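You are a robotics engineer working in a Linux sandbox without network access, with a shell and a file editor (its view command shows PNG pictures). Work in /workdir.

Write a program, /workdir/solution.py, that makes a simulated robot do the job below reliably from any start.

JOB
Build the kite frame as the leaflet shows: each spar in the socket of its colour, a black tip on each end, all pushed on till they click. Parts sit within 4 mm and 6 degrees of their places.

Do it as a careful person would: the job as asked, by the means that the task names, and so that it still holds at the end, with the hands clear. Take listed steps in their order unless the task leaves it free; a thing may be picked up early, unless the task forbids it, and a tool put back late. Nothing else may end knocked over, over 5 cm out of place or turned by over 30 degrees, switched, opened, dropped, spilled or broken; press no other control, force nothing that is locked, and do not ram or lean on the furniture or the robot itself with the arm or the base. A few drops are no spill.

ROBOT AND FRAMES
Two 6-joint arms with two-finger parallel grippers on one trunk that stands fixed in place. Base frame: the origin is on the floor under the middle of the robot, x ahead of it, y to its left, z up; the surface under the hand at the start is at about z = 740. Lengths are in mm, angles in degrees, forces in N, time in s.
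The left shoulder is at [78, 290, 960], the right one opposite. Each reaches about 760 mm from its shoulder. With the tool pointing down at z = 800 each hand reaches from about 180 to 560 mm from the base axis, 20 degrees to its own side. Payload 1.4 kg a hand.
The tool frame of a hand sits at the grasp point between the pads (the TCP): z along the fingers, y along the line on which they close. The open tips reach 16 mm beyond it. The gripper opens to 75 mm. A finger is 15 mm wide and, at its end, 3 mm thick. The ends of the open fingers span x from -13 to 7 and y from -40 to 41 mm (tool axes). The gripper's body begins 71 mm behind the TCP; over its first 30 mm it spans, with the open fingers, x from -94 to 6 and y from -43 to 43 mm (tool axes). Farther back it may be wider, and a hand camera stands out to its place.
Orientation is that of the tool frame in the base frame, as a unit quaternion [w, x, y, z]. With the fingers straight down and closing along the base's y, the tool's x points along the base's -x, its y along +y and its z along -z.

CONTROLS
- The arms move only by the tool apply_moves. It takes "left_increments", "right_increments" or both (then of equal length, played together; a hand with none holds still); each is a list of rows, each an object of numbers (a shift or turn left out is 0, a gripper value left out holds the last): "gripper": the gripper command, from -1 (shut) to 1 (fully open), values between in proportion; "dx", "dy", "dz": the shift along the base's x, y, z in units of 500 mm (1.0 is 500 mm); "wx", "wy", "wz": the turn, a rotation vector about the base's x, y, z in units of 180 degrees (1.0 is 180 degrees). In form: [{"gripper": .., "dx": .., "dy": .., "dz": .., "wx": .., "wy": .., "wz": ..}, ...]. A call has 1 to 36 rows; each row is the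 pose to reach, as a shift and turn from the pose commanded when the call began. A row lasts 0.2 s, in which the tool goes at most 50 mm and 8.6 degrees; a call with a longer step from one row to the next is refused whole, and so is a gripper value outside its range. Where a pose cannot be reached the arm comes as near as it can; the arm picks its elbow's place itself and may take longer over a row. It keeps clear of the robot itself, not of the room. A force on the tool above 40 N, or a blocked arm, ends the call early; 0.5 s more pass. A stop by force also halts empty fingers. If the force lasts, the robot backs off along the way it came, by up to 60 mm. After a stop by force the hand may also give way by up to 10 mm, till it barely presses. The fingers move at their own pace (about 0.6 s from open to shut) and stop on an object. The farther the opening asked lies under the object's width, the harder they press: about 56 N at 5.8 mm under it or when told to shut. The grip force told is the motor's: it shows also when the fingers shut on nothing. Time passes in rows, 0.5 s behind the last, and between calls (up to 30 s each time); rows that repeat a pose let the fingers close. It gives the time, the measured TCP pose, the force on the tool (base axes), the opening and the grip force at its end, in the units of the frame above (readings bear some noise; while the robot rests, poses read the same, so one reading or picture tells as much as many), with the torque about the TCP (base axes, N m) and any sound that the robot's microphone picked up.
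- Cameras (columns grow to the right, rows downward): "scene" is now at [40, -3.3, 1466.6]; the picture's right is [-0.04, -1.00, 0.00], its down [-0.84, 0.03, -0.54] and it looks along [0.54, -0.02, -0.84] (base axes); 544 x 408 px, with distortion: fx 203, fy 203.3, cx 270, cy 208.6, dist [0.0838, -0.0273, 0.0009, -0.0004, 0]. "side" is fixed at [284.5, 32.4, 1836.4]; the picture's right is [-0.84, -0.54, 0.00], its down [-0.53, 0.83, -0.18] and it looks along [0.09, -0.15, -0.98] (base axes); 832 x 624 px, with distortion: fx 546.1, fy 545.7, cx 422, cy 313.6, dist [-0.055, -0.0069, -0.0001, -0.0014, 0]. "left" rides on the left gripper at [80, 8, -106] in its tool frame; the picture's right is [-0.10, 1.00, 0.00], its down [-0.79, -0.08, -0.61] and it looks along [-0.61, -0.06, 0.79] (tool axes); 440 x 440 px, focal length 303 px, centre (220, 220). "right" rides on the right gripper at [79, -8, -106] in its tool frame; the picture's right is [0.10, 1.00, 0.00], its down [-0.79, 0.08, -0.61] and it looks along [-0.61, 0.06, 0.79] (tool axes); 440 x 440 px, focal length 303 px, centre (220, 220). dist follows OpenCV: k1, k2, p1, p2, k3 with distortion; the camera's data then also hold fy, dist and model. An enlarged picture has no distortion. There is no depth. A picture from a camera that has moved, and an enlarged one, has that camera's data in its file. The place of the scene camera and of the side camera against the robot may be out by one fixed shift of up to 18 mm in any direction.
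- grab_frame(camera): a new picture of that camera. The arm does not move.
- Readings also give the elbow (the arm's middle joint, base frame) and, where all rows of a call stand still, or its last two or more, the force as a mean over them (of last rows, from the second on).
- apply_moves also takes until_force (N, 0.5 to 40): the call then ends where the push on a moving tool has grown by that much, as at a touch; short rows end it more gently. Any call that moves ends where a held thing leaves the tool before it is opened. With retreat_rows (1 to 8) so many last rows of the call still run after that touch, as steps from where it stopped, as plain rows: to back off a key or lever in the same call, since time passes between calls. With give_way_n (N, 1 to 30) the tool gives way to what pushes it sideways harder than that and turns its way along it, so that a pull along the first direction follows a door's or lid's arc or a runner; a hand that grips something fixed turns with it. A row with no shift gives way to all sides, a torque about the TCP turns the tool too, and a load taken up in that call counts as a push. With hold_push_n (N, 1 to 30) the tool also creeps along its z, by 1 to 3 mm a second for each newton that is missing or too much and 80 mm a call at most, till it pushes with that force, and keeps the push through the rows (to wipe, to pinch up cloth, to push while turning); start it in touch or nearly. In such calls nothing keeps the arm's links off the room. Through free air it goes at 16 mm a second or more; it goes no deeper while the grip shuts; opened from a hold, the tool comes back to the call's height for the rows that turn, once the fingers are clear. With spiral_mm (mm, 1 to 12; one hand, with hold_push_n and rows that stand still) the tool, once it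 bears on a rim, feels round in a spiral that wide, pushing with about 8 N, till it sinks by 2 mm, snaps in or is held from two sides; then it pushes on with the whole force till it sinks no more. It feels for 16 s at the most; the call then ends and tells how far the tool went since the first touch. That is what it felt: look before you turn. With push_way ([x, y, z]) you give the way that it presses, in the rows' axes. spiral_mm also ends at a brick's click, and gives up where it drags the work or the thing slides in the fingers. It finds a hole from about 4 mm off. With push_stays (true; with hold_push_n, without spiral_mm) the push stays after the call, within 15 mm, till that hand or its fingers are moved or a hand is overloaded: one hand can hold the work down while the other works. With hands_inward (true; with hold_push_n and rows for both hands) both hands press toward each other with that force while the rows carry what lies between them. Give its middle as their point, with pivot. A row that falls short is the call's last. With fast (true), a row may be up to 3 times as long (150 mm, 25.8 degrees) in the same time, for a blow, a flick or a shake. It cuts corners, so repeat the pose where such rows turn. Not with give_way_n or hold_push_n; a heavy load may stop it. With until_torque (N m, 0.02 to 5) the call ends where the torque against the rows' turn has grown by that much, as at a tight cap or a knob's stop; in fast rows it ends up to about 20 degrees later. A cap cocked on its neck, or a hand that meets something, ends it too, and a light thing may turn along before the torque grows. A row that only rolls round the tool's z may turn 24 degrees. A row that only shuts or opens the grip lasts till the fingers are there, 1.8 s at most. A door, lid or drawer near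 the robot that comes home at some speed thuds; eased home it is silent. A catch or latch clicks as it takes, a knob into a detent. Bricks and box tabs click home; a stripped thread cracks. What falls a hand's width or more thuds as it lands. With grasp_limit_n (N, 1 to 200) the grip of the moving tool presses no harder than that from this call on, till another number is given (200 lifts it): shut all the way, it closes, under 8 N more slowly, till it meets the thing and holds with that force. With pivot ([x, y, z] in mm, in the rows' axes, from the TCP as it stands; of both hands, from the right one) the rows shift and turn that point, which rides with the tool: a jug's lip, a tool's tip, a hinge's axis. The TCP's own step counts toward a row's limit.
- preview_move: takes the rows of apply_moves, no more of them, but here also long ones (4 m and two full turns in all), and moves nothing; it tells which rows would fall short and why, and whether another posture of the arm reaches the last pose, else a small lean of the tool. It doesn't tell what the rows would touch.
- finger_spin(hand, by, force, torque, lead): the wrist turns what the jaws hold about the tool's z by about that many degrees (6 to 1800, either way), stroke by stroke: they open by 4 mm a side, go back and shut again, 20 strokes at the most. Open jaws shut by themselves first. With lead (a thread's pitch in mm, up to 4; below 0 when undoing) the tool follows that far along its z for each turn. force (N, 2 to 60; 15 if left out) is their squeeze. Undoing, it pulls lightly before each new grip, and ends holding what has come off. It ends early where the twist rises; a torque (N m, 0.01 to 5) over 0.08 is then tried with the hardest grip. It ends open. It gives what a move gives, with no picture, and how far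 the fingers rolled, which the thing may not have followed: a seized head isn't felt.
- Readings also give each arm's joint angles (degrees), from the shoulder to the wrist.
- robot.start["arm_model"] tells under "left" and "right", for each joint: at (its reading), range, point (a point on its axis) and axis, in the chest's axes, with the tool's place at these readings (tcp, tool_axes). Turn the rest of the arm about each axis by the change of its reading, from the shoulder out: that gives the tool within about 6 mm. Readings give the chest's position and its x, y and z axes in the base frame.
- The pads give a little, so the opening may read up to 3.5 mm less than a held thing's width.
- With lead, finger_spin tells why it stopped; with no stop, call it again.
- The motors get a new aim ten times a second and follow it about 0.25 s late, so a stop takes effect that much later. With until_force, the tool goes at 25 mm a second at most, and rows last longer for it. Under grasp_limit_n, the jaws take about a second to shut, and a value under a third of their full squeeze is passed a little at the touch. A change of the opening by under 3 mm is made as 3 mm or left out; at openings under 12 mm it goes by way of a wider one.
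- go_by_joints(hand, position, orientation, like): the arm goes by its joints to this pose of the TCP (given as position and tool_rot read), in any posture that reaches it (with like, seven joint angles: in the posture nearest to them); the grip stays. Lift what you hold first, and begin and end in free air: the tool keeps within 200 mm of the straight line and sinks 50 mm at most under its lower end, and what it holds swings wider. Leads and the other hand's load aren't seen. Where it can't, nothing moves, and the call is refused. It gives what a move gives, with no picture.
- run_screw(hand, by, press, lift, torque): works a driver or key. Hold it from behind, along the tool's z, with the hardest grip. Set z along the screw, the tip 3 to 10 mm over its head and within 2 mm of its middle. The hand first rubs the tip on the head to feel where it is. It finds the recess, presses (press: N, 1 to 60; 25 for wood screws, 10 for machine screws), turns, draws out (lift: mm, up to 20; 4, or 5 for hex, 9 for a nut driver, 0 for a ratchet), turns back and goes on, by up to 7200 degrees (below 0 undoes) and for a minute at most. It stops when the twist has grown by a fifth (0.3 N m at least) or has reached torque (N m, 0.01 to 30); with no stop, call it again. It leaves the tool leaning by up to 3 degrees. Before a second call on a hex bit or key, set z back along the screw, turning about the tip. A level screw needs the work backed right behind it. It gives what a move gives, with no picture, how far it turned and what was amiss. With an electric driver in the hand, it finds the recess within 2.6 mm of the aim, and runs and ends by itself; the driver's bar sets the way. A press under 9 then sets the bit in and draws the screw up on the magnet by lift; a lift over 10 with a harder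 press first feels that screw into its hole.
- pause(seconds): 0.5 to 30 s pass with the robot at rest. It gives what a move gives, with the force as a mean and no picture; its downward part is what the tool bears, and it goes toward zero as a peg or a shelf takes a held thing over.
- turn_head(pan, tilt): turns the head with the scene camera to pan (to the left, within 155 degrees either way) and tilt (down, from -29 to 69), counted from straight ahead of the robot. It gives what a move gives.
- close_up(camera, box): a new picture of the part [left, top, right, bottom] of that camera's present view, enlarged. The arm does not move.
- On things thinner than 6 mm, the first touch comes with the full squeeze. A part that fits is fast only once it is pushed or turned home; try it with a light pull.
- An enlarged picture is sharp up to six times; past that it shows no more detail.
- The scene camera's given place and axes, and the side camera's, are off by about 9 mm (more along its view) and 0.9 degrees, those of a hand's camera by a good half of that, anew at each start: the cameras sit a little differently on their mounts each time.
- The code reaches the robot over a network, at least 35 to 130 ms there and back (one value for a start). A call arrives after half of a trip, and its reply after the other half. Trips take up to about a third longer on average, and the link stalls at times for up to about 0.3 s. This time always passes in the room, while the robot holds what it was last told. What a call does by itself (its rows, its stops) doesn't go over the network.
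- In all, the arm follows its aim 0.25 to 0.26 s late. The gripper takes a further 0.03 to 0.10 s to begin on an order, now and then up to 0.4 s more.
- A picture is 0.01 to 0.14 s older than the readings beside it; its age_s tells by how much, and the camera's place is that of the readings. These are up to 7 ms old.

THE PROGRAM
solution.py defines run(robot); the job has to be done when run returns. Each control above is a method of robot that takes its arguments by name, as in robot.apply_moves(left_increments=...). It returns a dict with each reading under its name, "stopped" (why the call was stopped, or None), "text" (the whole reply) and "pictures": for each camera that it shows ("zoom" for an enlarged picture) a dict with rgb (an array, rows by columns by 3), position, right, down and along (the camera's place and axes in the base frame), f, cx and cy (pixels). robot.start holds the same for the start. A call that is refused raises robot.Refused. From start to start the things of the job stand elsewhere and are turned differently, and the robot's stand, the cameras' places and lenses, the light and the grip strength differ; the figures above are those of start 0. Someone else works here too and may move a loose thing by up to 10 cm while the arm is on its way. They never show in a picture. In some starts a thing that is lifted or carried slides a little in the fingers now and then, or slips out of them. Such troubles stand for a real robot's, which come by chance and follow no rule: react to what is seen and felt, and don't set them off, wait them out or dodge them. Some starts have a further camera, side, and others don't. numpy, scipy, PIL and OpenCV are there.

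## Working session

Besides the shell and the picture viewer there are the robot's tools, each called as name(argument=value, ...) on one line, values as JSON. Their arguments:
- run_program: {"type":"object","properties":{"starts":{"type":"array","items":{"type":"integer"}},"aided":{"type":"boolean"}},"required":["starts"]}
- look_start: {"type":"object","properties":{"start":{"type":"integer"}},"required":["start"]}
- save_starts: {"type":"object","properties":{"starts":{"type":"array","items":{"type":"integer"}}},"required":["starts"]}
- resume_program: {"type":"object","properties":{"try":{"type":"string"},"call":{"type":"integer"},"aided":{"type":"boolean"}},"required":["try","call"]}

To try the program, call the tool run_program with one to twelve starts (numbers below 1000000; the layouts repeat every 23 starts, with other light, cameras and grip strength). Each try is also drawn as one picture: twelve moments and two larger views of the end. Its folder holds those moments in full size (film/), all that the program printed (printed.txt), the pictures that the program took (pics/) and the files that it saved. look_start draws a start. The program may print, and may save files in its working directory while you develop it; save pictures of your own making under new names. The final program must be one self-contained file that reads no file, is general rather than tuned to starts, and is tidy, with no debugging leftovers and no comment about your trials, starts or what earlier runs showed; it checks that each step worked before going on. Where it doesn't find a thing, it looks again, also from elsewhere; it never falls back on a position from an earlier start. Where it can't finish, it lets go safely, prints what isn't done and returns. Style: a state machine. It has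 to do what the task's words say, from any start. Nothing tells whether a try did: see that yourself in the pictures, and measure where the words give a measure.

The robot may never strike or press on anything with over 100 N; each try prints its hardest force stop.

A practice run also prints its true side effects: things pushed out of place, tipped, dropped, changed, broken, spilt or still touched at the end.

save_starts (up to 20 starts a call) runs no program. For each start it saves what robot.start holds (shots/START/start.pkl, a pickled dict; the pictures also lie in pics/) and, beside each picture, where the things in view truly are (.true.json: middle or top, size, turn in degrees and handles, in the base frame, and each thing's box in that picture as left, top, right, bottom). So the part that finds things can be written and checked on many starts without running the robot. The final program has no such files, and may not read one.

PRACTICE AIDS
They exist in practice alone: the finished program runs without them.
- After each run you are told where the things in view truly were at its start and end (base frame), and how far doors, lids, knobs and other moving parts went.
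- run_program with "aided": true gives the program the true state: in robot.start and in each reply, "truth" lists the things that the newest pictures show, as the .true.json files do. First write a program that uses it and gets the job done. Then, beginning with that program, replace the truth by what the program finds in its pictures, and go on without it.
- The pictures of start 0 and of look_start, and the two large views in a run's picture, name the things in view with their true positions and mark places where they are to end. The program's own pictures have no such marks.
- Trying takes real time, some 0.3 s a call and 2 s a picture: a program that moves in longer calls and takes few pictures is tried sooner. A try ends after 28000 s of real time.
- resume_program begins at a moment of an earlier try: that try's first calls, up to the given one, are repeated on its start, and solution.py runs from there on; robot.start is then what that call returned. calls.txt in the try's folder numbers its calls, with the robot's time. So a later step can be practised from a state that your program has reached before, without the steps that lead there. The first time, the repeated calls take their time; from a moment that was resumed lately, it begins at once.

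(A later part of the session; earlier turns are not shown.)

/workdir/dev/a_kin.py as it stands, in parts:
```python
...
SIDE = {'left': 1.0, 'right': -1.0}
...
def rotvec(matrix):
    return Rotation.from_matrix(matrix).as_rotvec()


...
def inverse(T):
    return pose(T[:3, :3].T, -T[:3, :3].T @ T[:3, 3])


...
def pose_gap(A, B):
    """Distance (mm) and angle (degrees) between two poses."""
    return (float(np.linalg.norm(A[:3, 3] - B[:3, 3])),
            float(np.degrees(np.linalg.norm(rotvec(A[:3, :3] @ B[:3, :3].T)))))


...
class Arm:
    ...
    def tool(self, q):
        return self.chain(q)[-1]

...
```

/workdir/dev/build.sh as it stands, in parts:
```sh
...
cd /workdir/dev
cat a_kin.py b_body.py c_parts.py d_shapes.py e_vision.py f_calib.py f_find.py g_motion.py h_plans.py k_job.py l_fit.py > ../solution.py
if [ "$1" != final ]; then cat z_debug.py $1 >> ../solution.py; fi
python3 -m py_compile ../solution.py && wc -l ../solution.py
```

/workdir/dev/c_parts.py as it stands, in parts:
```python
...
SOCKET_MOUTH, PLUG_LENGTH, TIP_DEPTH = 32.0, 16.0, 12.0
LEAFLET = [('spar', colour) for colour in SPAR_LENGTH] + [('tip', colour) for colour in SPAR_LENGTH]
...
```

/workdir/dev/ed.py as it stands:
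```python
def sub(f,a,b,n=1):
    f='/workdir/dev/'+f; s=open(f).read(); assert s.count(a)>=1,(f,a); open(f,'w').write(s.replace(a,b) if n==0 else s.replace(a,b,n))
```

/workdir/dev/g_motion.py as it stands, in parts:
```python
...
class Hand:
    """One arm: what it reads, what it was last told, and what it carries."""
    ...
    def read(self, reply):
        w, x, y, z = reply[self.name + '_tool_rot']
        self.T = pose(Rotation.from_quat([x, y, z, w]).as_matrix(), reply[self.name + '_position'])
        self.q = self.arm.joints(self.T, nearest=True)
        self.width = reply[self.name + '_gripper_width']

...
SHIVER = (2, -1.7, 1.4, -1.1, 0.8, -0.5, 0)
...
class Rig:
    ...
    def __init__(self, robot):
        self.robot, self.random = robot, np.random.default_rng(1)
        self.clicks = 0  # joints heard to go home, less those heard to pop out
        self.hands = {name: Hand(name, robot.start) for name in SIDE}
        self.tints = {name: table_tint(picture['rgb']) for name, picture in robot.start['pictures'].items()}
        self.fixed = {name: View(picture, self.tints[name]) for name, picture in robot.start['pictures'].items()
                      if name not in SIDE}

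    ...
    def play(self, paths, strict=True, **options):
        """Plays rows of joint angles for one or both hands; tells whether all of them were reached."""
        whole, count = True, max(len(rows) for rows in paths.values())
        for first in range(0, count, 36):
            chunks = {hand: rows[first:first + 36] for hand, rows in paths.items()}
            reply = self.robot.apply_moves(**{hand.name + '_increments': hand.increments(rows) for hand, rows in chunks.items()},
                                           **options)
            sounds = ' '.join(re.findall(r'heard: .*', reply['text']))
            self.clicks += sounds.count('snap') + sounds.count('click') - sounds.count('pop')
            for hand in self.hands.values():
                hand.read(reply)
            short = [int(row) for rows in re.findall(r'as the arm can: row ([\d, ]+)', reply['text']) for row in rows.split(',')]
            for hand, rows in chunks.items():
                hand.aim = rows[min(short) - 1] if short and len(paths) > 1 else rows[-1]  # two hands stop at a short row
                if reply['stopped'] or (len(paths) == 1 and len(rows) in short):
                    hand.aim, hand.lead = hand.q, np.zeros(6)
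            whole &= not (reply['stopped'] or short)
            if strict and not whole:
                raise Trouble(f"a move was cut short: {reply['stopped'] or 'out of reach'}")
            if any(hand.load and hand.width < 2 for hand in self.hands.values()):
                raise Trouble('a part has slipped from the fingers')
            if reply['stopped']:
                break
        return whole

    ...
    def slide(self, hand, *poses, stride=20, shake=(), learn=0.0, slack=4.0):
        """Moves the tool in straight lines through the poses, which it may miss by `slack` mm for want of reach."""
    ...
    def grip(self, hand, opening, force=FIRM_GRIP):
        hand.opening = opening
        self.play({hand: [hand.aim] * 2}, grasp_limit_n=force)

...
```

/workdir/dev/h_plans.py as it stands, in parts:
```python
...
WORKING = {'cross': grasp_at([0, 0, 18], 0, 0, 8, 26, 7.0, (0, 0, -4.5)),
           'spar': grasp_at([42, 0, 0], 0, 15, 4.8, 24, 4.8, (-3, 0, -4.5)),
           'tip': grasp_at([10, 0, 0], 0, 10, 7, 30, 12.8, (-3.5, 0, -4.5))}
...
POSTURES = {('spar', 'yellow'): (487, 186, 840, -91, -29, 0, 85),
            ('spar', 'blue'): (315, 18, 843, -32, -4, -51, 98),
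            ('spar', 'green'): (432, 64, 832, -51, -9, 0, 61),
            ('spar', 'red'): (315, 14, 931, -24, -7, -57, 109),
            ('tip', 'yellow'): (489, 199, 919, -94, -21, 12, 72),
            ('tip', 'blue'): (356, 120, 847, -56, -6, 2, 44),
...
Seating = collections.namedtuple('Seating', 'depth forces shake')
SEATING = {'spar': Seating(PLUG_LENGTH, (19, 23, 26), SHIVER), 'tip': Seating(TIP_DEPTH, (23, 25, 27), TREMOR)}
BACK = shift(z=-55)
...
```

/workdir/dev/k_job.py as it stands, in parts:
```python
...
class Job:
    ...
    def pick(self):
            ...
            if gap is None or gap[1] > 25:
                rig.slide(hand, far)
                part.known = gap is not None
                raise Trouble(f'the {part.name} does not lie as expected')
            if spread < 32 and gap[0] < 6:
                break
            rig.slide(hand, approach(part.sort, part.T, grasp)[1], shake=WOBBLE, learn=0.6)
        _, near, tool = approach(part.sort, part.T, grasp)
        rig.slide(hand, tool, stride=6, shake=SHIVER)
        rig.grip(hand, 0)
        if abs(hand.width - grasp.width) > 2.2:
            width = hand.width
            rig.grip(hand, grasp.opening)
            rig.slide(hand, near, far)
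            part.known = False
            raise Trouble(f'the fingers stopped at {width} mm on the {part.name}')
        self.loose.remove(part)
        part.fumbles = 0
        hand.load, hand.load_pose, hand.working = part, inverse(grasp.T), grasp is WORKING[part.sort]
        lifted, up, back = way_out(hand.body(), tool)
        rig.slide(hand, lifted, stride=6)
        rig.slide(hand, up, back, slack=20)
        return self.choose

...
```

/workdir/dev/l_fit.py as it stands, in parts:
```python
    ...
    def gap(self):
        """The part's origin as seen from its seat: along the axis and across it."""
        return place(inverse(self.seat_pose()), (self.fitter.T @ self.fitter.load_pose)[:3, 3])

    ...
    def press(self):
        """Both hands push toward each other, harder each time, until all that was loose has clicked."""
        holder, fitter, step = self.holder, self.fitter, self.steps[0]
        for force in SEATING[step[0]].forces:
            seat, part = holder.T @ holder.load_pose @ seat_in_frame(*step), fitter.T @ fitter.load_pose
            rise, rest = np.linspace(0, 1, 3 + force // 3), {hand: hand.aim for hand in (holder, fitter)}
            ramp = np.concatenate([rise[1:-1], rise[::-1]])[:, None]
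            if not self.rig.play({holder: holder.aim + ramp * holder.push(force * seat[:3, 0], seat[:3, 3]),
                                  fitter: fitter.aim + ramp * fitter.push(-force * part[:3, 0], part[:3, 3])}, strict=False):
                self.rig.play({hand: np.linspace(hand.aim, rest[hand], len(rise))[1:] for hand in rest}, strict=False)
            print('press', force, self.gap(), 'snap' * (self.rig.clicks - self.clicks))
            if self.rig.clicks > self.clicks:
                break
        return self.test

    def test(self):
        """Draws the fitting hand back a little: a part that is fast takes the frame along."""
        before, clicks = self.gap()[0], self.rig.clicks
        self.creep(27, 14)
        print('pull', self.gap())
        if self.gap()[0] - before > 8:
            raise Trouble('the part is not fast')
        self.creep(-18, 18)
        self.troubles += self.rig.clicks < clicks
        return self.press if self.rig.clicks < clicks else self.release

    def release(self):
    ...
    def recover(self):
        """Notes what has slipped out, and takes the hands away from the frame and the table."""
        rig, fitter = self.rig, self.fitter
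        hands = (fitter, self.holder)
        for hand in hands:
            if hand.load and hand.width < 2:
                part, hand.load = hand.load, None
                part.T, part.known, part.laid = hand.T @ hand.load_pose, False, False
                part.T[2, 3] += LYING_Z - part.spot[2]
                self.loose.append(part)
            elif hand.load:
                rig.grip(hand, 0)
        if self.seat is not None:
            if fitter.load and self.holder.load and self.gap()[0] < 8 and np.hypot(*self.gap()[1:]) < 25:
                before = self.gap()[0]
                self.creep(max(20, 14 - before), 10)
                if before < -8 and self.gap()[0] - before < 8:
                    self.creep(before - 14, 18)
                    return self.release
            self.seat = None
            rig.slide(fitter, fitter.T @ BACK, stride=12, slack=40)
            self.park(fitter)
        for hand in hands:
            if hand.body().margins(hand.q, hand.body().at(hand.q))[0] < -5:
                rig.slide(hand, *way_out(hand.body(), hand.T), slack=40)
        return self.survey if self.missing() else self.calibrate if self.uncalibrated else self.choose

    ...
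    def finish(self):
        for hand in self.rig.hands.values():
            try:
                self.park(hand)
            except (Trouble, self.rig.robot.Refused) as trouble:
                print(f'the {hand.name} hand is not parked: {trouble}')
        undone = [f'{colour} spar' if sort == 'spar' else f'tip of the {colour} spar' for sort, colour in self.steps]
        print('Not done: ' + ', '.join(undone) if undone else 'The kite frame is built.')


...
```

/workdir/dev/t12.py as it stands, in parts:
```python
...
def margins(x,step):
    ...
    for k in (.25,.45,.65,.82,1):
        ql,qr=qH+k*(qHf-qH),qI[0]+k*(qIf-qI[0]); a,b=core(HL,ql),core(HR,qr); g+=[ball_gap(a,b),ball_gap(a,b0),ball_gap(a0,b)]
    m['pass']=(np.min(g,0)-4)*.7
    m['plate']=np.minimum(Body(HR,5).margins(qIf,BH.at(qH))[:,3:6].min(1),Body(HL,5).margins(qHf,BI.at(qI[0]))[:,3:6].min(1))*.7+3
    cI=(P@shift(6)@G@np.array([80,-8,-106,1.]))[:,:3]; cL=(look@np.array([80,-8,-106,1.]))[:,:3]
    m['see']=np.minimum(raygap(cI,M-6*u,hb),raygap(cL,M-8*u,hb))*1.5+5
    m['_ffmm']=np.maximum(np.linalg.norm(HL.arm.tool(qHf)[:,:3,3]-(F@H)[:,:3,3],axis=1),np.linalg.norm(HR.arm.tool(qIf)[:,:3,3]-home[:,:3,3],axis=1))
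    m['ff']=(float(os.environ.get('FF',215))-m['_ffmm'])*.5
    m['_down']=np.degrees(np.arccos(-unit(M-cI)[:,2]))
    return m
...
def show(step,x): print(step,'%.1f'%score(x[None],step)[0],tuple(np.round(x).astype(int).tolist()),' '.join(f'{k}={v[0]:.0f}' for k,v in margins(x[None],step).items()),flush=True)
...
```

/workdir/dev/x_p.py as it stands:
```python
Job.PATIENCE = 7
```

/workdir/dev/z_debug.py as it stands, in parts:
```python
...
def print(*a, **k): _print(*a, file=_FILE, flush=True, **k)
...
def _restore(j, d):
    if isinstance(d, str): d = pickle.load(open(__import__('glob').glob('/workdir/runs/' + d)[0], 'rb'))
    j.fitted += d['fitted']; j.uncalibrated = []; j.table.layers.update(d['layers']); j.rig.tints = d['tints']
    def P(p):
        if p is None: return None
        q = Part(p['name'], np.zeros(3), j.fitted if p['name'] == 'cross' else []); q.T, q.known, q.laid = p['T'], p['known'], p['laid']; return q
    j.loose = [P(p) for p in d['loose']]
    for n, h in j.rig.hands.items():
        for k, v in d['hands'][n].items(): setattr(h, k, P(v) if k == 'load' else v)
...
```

```bash
cd /workdir; export OMP_NUM_THREADS=1 OPENBLAS_NUM_THREADS=1; cat > dev/t40.py <<'EOF'
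__name__='x'
exec(open('/workdir/dev/t12.py').read())
for step in LEAFLET: show(step,np.array(POSTURES[step],float))
show(('tip','blue'),np.array((303,208,883,-48,-21,-17,55),float))
show(('tip','green'),np.array((329,150,897,-48,-20,-11,48),float))
EOF
FMAX=25 python3 dev/t40.py
```

```text
('spar', 'yellow') 11.1 (487, 186, 840, -91, -29, 0, 85) jH=28 jI=29 jF=32 look=34 hands=24 frame=50 room=36 wrist=64 pass=28 plate=28 see=41 _ffmm=150 ff=33 _down=88
('spar', 'blue') 13.3 (315, 18, 843, -32, -4, -51, 98) jH=33 jI=39 jF=34 look=34 hands=22 frame=50 room=33 wrist=53 pass=30 plate=44 see=43 _ffmm=132 ff=41 _down=50
('spar', 'green') -2.9 (432, 64, 832, -51, -9, 0, 61) jH=33 jI=35 jF=43 look=35 hands=19 frame=37 room=30 wrist=42 pass=27 plate=37 see=32 _ffmm=206 ff=4 _down=64
('spar', 'red') 6.0 (315, 14, 931, -24, -7, -57, 109) jH=28 jI=35 jF=30 look=30 hands=19 frame=30 room=29 wrist=63 pass=36 plate=36 see=41 _ffmm=164 ff=25 _down=55
('tip', 'yellow') 8.5 (489, 199, 919, -94, -21, 12, 72) jH=25 jI=26 jF=32 look=46 hands=65 frame=30 room=25 wrist=71 pass=39 plate=37 see=177 _ffmm=142 ff=36 _down=94
('tip', 'blue') -2.7 (356, 120, 847, -56, -6, 2, 44) jH=34 jI=39 jF=46 look=38 hands=72 frame=30 room=33 wrist=43 pass=37 plate=56 see=201 _ffmm=206 ff=4 _down=54
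('tip', 'green') -1.5 (346, 145, 852, -40, -5, -1, 53) jH=35 jI=40 jF=41 look=43 hands=78 frame=30 room=36 wrist=60 pass=40 plate=51 see=201 _ffmm=203 ff=6 _down=59
('tip', 'red') 9.1 (300, 0, 935, -28, -5, -52, 96) jH=32 jI=29 jF=31 look=43 hands=87 frame=30 room=31 wrist=66 pass=42 plate=33 see=212 _ffmm=171 ff=22 _down=52
('tip', 'blue') 15.5 (303, 208, 883, -48, -21, -17, 55) jH=31 jI=37 jF=45 look=38 hands=80 frame=30 room=35 wrist=53 pass=37 plate=71 see=211 _ffmm=158 ff=28 _down=56
('tip', 'green') 17.3 (329, 150, 897, -48, -20, -11, 48) jH=36 jI=35 jF=44 look=43 hands=74 frame=30 room=38 wrist=54 pass=40 plate=59 see=195 _ffmm=152 ff=32 _down=55
```

```bash
cd /workdir/dev; export OMP_NUM_THREADS=1 OPENBLAS_NUM_THREADS=1; cat > t41.py <<'EOF'
exec(open('/workdir/dev/vlib.py').read())
rows=[]
for d in sorted(sum((glob.glob(f'/workdir/runs/{r}*') for r in sys.argv[1:]),[])):
    D=pickle.load(open(d+'/tracks.pkl','rb')); M=D['moves']; st=pickle.load(open(d+'/start.pkl','rb')); arms={n:Hand(n,st).arm for n in SIDE}
    L=open(d+'/log.txt').read(); B={int(n):h for n,h in re.findall(r'>> (\d+) stopped in row \d+ \((\w+) hand\): the arm was blocked',L)}
    for m in M:
        if m['state']!='press' or len(m['rows'])!=2 or len(m['rows']['left'])<14: continue
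        for h in SIDE:
            q=m['before'][h][1]; R=m['rows'][h]; k=np.abs(R-q).sum(1).argmax(); g=pose_gap(arms[h].tool(R[k]),arms[h].tool(q))
            rows.append((B.get(m['call']+1)==h,d[-11:],h,len(R),g,np.degrees(R[k]-q)))
for r in rows:
    if r[0]: print(r[:4],'%.0f %.1f'%r[4],r[5].round(0))
print()
for key in (lambda r:r[4][0],lambda r:r[4][1],lambda r:np.abs(r[5]).max()):
    for r in sorted([r for r in rows if not r[0]],key=key)[-6:]: print(r[:4],'%.0f %.1f'%r[4],r[5].round(0))
    print()
EOF
python3 t41.py 029 031
```

```text
(True, '29_start102', 'left', 16) 160 34.7 [ -2.  -2.  -5. -27.  10.  -5.]
(True, '29_start104', 'left', 18) 221 47.8 [  2.  -3.  -6. -35.  -5.   6.]
(True, '29_start107', 'left', 18) 223 48.8 [  2.  -3.  -6. -36.  -5.   7.]
(True, '29_start109', 'left', 18) 225 48.9 [  2.  -3.  -6. -36.  -6.   7.]
(True, '29_start110', 'left', 18) 223 48.5 [  2.  -3.  -6. -35.  -5.   7.]
(True, '29_start110', 'left', 20) 241 52.2 [  3.  -3.  -7. -38.  -7.   7.]
(True, '31_start114', 'left', 20) 181 46.9 [  3.  -1.  -6. -35.  -4.   7.]
(True, '31_start114', 'left', 22) 195 50.0 [  3.  -1.  -7. -36.  -4.   8.]
(True, '31_start116', 'left', 20) 209 46.4 [ -3.  -3.  -6. -36.  10.   0.]
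(True, '31_start116', 'left', 22) 226 49.9 [ -3.  -3.  -7. -39.  11.   0.]
(True, '31_start116', 'left', 20) 198 45.8 [  1.  -4.  -4. -36.  13.  -5.]

(False, '31_start116', 'left', 18) 194 43.1 [ -2.  -2.  -6. -33.  10.   1.]
(False, '31_start124', 'left', 18) 194 42.8 [ -2.  -2.  -6. -33.  10.   0.]
(False, '31_start114', 'left', 18) 194 43.2 [ -2.  -2.  -6. -33.  10.   0.]
(False, '31_start119', 'left', 18) 196 43.1 [ -3.  -3.  -6. -33.  10.   0.]
(False, '31_start119', 'left', 18) 197 41.7 [ -3.  -3.  -6. -31.  13.  -7.]
(False, '31_start120', 'left', 18) 198 42.9 [ -1.  -3.  -6. -33.   8.  -7.]

(False, '29_start109', 'left', 18) 191 43.1 [ -2.  -2.  -6. -34.  10.   0.]
(False, '31_start116', 'left', 18) 194 43.1 [ -2.  -2.  -6. -33.  10.   1.]
(False, '31_start119', 'left', 18) 196 43.1 [ -3.  -3.  -6. -33.  10.   0.]
(False, '31_start114', 'left', 18) 194 43.2 [ -2.  -2.  -6. -33.  10.   0.]
(False, '31_start114', 'left', 18) 167 43.2 [  2.  -1.  -5. -32.  -3.   6.]
(False, '31_start116', 'left', 18) 151 44.6 [  3.  -7.   4. -39.  -3.   4.]

(False, '29_start112', 'left', 18) 191 42.9 [ -2.  -2.  -6. -33.   9.   0.]
(False, '31_start113', 'left', 18) 193 42.9 [ -2.  -2.  -6. -33.  10.   0.]
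(False, '31_start114', 'left', 18) 194 43.2 [ -2.  -2.  -6. -33.  10.   0.]
(False, '29_start109', 'left', 18) 191 43.1 [ -2.  -2.  -6. -34.  10.   0.]
(False, '31_start116', 'left', 18) 183 42.6 [  2.  -4.  -4. -34.  12.  -4.]
(False, '31_start116', 'left', 18) 151 44.6 [  3.  -7.   4. -39.  -3.   4.]
```

```bash
cd /workdir/dev; export OMP_NUM_THREADS=1 OPENBLAS_NUM_THREADS=1; python3 - <<'EOF'
from ed import sub
sub('t12.py',"    m['_down']=","""    def ang(h,a,b): return np.degrees(np.linalg.norm(rotvec(h.arm.tool(a)[:,:3,:3]@np.swapaxes(h.arm.tool(b)[:,:3,:3],1,2)),axis=1))
    m['_angL'],m['_angR']=ang(HL,qHf,qH),ang(HR,qIf,qI[0]); m['ang']=(52-np.maximum(m['_angL'],m['_angR']))*2
    m['_down']=""")
EOF
cd ..; (FMAX=30 FF=235 python3 dev/t12.py tip:yellow tip:blue > /tmp/a.txt &  FMAX=30 FF=235 python3 dev/t12.py tip:green tip:red > /tmp/b.txt; wait); cat /tmp/a.txt /tmp/b.txt; FMAX=26 python3 dev/t40.py | head -4
```

```text
('tip', 'yellow') 5.8 (489, 199, 919, -94, -21, 12, 72) jH=25 jI=26 jF=32 look=46 hands=65 frame=30 room=25 wrist=70 pass=37 plate=21 see=177 _ffmm=170 ff=32 _angL=36 _angR=37 ang=31 _down=94
('tip', 'yellow') 7.6 (473, 182, 929, -94, -19, 9, 75) jH=24 jI=24 jF=31 look=46 hands=68 frame=30 room=35 wrist=71 pass=40 plate=28 see=178 _ffmm=162 ff=36 _angL=36 _angR=36 ang=32 _down=93
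('tip', 'yellow') 7.5 (476, 189, 933, -94, -22, 10, 71) jH=25 jI=23 jF=32 look=46 hands=65 frame=30 room=33 wrist=69 pass=38 plate=30 see=177 _ffmm=166 ff=34 _angL=36 _angR=36 ang=31 _down=92
('tip', 'blue') -16.1 (356, 120, 847, -56, -6, 2, 44) jH=34 jI=39 jF=41 look=38 hands=72 frame=30 room=33 wrist=40 pass=31 plate=50 see=201 _ffmm=248 ff=-6 _angL=55 _angR=38 ang=-6 _down=54
('tip', 'blue') 12.5 (384, 280, 891, -82, -24, 7, 72) jH=33 jI=28 jF=35 look=38 hands=96 frame=30 room=36 wrist=86 pass=62 plate=41 see=231 _ffmm=165 ff=35 _angL=37 _angR=37 ang=30 _down=91
('tip', 'blue') 12.5 (390, 277, 890, -82, -24, 8, 71) jH=34 jI=28 jF=36 look=38 hands=95 frame=30 room=35 wrist=85 pass=61 plate=40 see=230 _ffmm=167 ff=34 _angL=37 _angR=37 ang=29 _down=91
('tip', 'green') -13.9 (346, 145, 852, -40, -5, -1, 53) jH=35 jI=40 jF=37 look=43 hands=78 frame=30 room=36 wrist=60 pass=40 plate=45 see=201 _ffmm=243 ff=-4 _angL=53 _angR=39 ang=-3 _down=59
('tip', 'green') 13.8 (306, 111, 921, -53, -29, -19, 58) jH=36 jI=32 jF=35 look=43 hands=84 frame=30 room=36 wrist=65 pass=51 plate=40 see=206 _ffmm=164 ff=35 _angL=37 _angR=37 ang=29 _down=62
('tip', 'green') 13.8 (309, 113, 920, -54, -29, -19, 59) jH=35 jI=32 jF=35 look=43 hands=84 frame=30 room=36 wrist=66 pass=52 plate=40 see=206 _ffmm=164 ff=35 _angL=37 _angR=37 ang=29 _down=62
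('tip', 'red') -13.7 (300, 0, 935, -28, -5, -52, 96) jH=32 jI=29 jF=26 look=43 hands=87 frame=30 room=31 wrist=63 pass=34 plate=26 see=212 _ffmm=206 ff=15 _angL=53 _angR=38 ang=-3 _down=52
('tip', 'red') 3.1 (300, 12, 1027, -12, -37, -5, 75) jH=30 jI=25 jF=27 look=43 hands=60 frame=30 room=32 wrist=36 pass=26 plate=28 see=178 _ffmm=168 ff=34 _angL=40 _angR=41 ang=23 _down=88
('tip', 'red') 2.4 (303, 14, 1035, -13, -41, -5, 78) jH=33 jI=23 jF=26 look=43 hands=64 frame=30 room=32 wrist=41 pass=29 plate=31 see=182 _ffmm=168 ff=34 _angL=40 _angR=41 ang=22 _down=92
('spar', 'yellow') 10.2 (487, 186, 840, -91, -29, 0, 85) jH=28 jI=29 jF=32 look=34 hands=24 frame=50 room=36 wrist=64 pass=27 plate=25 see=41 _ffmm=156 ff=30 _angL=29 _angR=32 ang=41 _down=88
('spar', 'blue') 12.7 (315, 18, 843, -32, -4, -51, 98) jH=33 jI=39 jF=33 look=34 hands=22 frame=50 room=33 wrist=53 pass=30 plate=43 see=43 _ffmm=137 ff=39 _angL=38 _angR=32 ang=29 _down=50
('spar', 'green') -7.2 (432, 64, 832, -51, -9, 0, 61) jH=33 jI=35 jF=43 look=35 hands=19 frame=37 room=30 wrist=42 pass=27 plate=34 see=32 _ffmm=214 ff=0 _angL=46 _angR=34 ang=12 _down=64
('spar', 'red') 0.6 (315, 14, 931, -24, -7, -57, 109) jH=28 jI=35 jF=29 look=30 hands=19 frame=30 room=29 wrist=63 pass=36 plate=35 see=41 _ffmm=171 ff=22 _angL=46 _angR=33 ang=13 _down=55Traceback (most recent call last):
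  File "/workdir/dev/t40.py", line 3, in <module>
    for step in LEAFLET: show(step,np.array(POSTURES[step],float))
                         ~~~~^^^^^^^^^^^^^^^^^^^^^^^^^^^^^^^^^^^^^
  File "<string>", line 64, in show
BrokenPipeError: [Errno 32] Broken pipe
Exception ignored on flushing sys.stdout:
BrokenPipeError: [Errno 32] Broken pipe
```

```bash
cd /workdir; export OMP_NUM_THREADS=1 OPENBLAS_NUM_THREADS=1; (FMAX=30 FF=235 DN=.25 python3 dev/t12.py tip:blue spar:green > /tmp/a.txt &  FMAX=30 FF=235 DN=.25 python3 dev/t12.py tip:red spar:red > /tmp/b.txt; wait); cat /tmp/a.txt /tmp/b.txt; FMAX=30 FF=235 python3 dev/t40.py | tail -2
```

```text
('tip', 'blue') -26.5 (356, 120, 847, -56, -6, 2, 44) jH=34 jI=39 jF=41 look=38 hands=72 frame=30 room=33 wrist=40 pass=31 plate=50 see=201 _ffmm=248 ff=-6 _angL=55 _angR=38 ang=-6 _down=54
('tip', 'blue') -0.7 (300, 270, 867, -54, -17, -16, 49) jH=25 jI=23 jF=32 look=38 hands=76 frame=30 room=26 wrist=45 pass=28 plate=67 see=206 _ffmm=182 ff=27 _angL=41 _angR=36 ang=21 _down=50
('tip', 'blue') -0.7 (300, 273, 869, -54, -17, -16, 49) jH=24 jI=23 jF=32 look=38 hands=76 frame=30 room=27 wrist=45 pass=28 plate=67 see=206 _ffmm=184 ff=26 _angL=41 _angR=36 ang=21 _down=50
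('spar', 'green') -26.9 (432, 64, 832, -51, -9, 0, 61) jH=33 jI=35 jF=40 look=35 hands=19 frame=37 room=30 wrist=42 pass=27 plate=26 see=32 _ffmm=247 ff=-6 _angL=53 _angR=39 ang=-2 _down=64
('spar', 'green') -1.9 (350, 115, 903, -52, -25, -18, 61) jH=34 jI=28 jF=37 look=35 hands=19 frame=38 room=30 wrist=42 pass=26 plate=35 see=32 _ffmm=169 ff=33 _angL=39 _angR=36 ang=25 _down=50
('spar', 'green') -1.9 (351, 120, 903, -52, -24, -18, 61) jH=33 jI=28 jF=37 look=35 hands=19 frame=38 room=30 wrist=42 pass=26 plate=35 see=32 _ffmm=170 ff=32 _angL=39 _angR=36 ang=26 _down=50
('tip', 'red') -23.6 (300, 0, 935, -28, -5, -52, 96) jH=32 jI=29 jF=26 look=43 hands=87 frame=30 room=31 wrist=63 pass=34 plate=26 see=212 _ffmm=206 ff=15 _angL=53 _angR=38 ang=-3 _down=52
('tip', 'red') -8.9 (300, -61, 940, -34, 5, -68, 113) jH=16 jI=24 jF=24 look=43 hands=109 frame=30 room=22 wrist=84 pass=52 plate=18 see=228 _ffmm=140 ff=47 _angL=44 _angR=35 ang=15 _down=50
('tip', 'red') -9.0 (300, -50, 941, -32, 6, -68, 114) jH=16 jI=24 jF=23 look=43 hands=109 frame=30 room=23 wrist=83 pass=52 plate=18 see=228 _ffmm=140 ff=47 _angL=44 _angR=35 ang=16 _down=50
('spar', 'red') -22.8 (315, 14, 931, -24, -7, -57, 109) jH=28 jI=35 jF=26 look=30 hands=19 frame=30 room=29 wrist=63 pass=37 plate=31 see=41 _ffmm=197 ff=19 _angL=53 _angR=37 ang=-1 _down=55
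('spar', 'red') -8.8 (301, -79, 933, -35, 6, -68, 111) jH=16 jI=27 jF=23 look=30 hands=19 frame=34 room=24 wrist=64 pass=38 plate=21 see=41 _ffmm=140 ff=47 _angL=44 _angR=34 ang=16 _down=47
('spar', 'red') -8.8 (300, -60, 934, -34, 6, -68, 110) jH=16 jI=28 jF=23 look=30 hands=19 frame=33 room=25 wrist=64 pass=37 plate=21 see=41 _ffmm=141 ff=47 _angL=44 _angR=34 ang=15 _down=46
('tip', 'blue') 0.5 (303, 208, 883, -48, -21, -17, 55) jH=31 jI=37 jF=42 look=38 hands=80 frame=30 room=35 wrist=51 pass=36 plate=66 see=211 _ffmm=188 ff=23 _angL=47 _angR=39 ang=10 _down=56
('tip', 'green') 8.4 (329, 150, 897, -48, -20, -11, 48) jH=36 jI=35 jF=44 look=43 hands=74 frame=30 room=38 wrist=54 pass=40 plate=57 see=195 _ffmm=180 ff=27 _angL=43 _angR=38 ang=18 _down=55
```

```bash
cd /workdir/dev; mkdir -p bak; cp [a-l]_*.py bak/; python3 - <<'EOF'
from ed import sub
sub('h_plans.py',"(432, 64, 832, -51, -9, 0, 61)","(350, 115, 903, -52, -25, -18, 61)")
sub('h_plans.py',"(356, 120, 847, -56, -6, 2, 44)","(302, 250, 873, -53, -19, -16, 51)")
sub('h_plans.py',"(346, 145, 852, -40, -5, -1, 53)","(315, 125, 912, -52, -26, -16, 55)")
sub('h_plans.py',"(300, 0, 935, -28, -5, -52, 96)","(300, -35, 940, -31, 2, -63, 107)")
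sub('h_plans.py',"(19, 23, 26), SHIVER), 'tip': Seating(TIP_DEPTH, (23, 25, 27)","(19, 23, 26), SHIVER), 'tip': Seating(TIP_DEPTH, (23, 26, 29)")
sub('g_motion.py',"""        self.clicks = 0  # joints heard to go home, less those heard to pop out
""","""        self.heard = []  # 1 for each joint that has clicked home, -1 for each that has popped out
""")
sub('g_motion.py',"""            sounds = ' '.join(re.findall(r'heard: .*', reply['text']))
            self.clicks += sounds.count('snap') + sounds.count('click') - sounds.count('pop')
""","""            for sounds in re.findall(r'heard: .*', reply['text']):
                self.heard += [-1 if sound == 'pop' else 1 for sound in re.findall(r'snap|click|pop', sounds)]
""")
sub('k_job.py',"""        rig.slide(hand, tool, stride=6, shake=SHIVER)
        rig.grip(hand, 0)
""","""        free = grasp is not WORKING[part.sort]  # the fingers end in the air, where friction may leave them short
        rig.slide(hand, tool, stride=6, shake=SHIVER, learn=0.8 * free)
        if free and pose_gap(hand.T, tool)[0] > 2.5:
            rig.slide(hand, tool, shake=SHIVER)
        rig.grip(hand, 0)
""")
sub('k_job.py',"inverse(grasp.T), grasp is WORKING[part.sort]","inverse(grasp.T), not free")
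sub('l_fit.py',"""            print('press', force, self.gap(), 'snap' * (self.rig.clicks - self.clicks))
            if self.rig.clicks > self.clicks:
                break
        return self.test
""","""            print('press', force, self.gap(), 'snap' * (sum(self.rig.heard) - self.clicks))
            if sum(self.rig.heard) > self.clicks:
                return self.release
        self.troubles += 1
        return self.press if self.rig.heard[self.sounds:][-1:] == [-1] else self.test
""")
sub('l_fit.py',"""        \"\"\"Draws the fitting hand back a little: a part that is fast takes the frame along.\"\"\"
        before, clicks = self.gap()[0], self.rig.clicks
""","""        \"\"\"Without a click to go by, draws the fitting hand back: a part that is fast takes the frame along.\"\"\"
        before = self.gap()[0]
""")
sub('l_fit.py',"""        self.troubles += self.rig.clicks < clicks
        return self.press if self.rig.clicks < clicks else self.release
""","""        return self.release
""")
EOF
grep -n "clicks" *_*.py | grep -v "^t[0-9]"
```

```text
k_job.py:18:        self.seat, self.misses, self.clicks = None, 0, 0  # the seat's pose in the holding hand; clicks before this step
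l_fit.py:119:            print('press', force, self.gap(), 'snap' * (sum(self.rig.heard) - self.clicks))
l_fit.py:120:            if sum(self.rig.heard) > self.clicks:
l_fit.py:138:        self.troubles, self.misses, self.clicks, self.seat = 0, 0, self.rig.clicks, None
```

```bash
cd /workdir/dev; python3 - <<'EOF'
from ed import sub
sub('k_job.py',"self.seat, self.misses, self.clicks = None, 0, 0  # the seat's pose in the holding hand; clicks before this step","self.seat, self.misses = None, 0  # the seat's pose in the holding hand, and how often the part has missed it")
sub('l_fit.py',"""            print('press', force, self.gap(), 'snap' * (sum(self.rig.heard) - self.clicks))
            if sum(self.rig.heard) > self.clicks:
                return self.release
        self.troubles += 1
        return self.press if self.rig.heard[self.sounds:][-1:] == [-1] else self.test
""","""            print('press', force, self.gap(), 'snap' * (sum(self.rig.heard) - len(self.fitted)))
            if sum(self.rig.heard) > len(self.fitted):
                return self.release
        if self.rig.heard[-1:] == [-1]:  # the spar has popped from its socket, and a pull would draw it out
            self.troubles += 1
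            return self.press
        return self.test
""")
sub('l_fit.py',"self.troubles, self.misses, self.clicks, self.seat = 0, 0, self.rig.clicks, None","self.troubles, self.misses, self.seat = 0, 0, None")
sub('l_fit.py',"""        print('Not done: '""","""        undone += ['a joint that has popped out or not been heard to click'] * (sum(self.rig.heard) < len(self.fitted))
        print('Not done: '""")
sub('z_debug.py',"j.fitted += d['fitted'];","j.fitted += d['fitted']; j.rig.heard += [1] * len(d['fitted']);")
sub('mock.py',"return self.release\nJob.insert","self.rig.heard.append(1); return self.release\nJob.insert")
EOF
./build.sh x_p.py; cd ..; export OMP_NUM_THREADS=1 OPENBLAS_NUM_THREADS=1; (timeout 550 python3 dev/mock.py 0 3 7 > /tmp/a.txt & timeout 550 python3 dev/mock.py 16 5 10 > /tmp/b.txt; wait); cat /tmp/a.txt /tmp/b.txt | grep -v 'closed' | cut -c1-250
```

```text
1727 ../solution.py
The kite frame is built.
0 254 calls 134 pics 2490 rows 23s L:tip/0 (411,-11)r81 L:tip/0 (409,66)r53 L:cro/20 (480,220)r86 L:cro R:yel/0 (327,-206)r54 R:yel R:blu/0 (327,-254)r33 R:blu R:gre/0 (354,-163)r72 R:gre R:red/10 (387,-254)r85 R:red R:tip R:tip R:tip/0 (417,-147)r14
The kite frame is built.
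3 252 calls 131 pics 2433 rows 21s L:tip/34 (371,-47)r96 L:tip/45 (353,-123)r57 L:cro/0 (480,280)r175 L:cro R:yel/28 (334,-303)r54 R:yel R:blu/10 (343,-334)r44 R:blu R:gre/28 (334,-303)r54 R:gre R:red/28 (334,-303)r54 R:red R:tip R:tip R:tip/0 (417,-
The kite frame is built.
7 240 calls 131 pics 2307 rows 18s L:tip/0 (389,-9)r116 L:tip/20 (351,-106)r76 L:cro R:yel/20 (354,-223)r74 R:yel R:blu/10 (354,-337)r74 R:blu R:gre/20 (354,-223)r70 R:gre R:red/28 (354,-223)r70 R:red R:tip R:tip R:tip/0 (400,-227)r131 R:tip R:tip/10
The kite frame is built.
16 247 calls 130 pics 2469 rows 20s L:tip/30 (369,-109)r96 L:blu/28 (334,97)r54 L:red/35 (327,-166)r43 L:tip/36 (413,-197)r51 L:cro R:yel/30 (339,-339)r36 R:yel R:blu R:gre/28 (426,-37)r61 R:gre R:red R:tip R:tip R:tip/0 (434,-149)r101 R:tip R:tip/10
The kite frame is built.
5 245 calls 127 pics 2421 rows 20s L:tip/10 (306,-109)r36 L:tip/20 (309,-9)r36 L:cro R:yel/0 (339,101)r59 R:yel R:blu/0 (426,-17)r54 R:blu R:gre/0 (339,101)r59 R:gre R:red/0 (339,101)r59 R:red R:tip R:tip R:tip/10 (411,-11)r89 R:tip R:tip/10 (411,-11
The kite frame is built.
10 252 calls 134 pics 2517 rows 19s L:tip/0 (389,-9)r116 L:tip/20 (349,-171)r76 L:cro/20 (400,360)r95 L:cro R:yel/10 (360,-307)r70 R:yel R:blu/0 (347,-246)r34 R:blu R:gre/10 (360,-307)r49 R:gre R:red/10 (360,-307)r49 R:red R:tip R:tip R:tip/10 (434,-
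```

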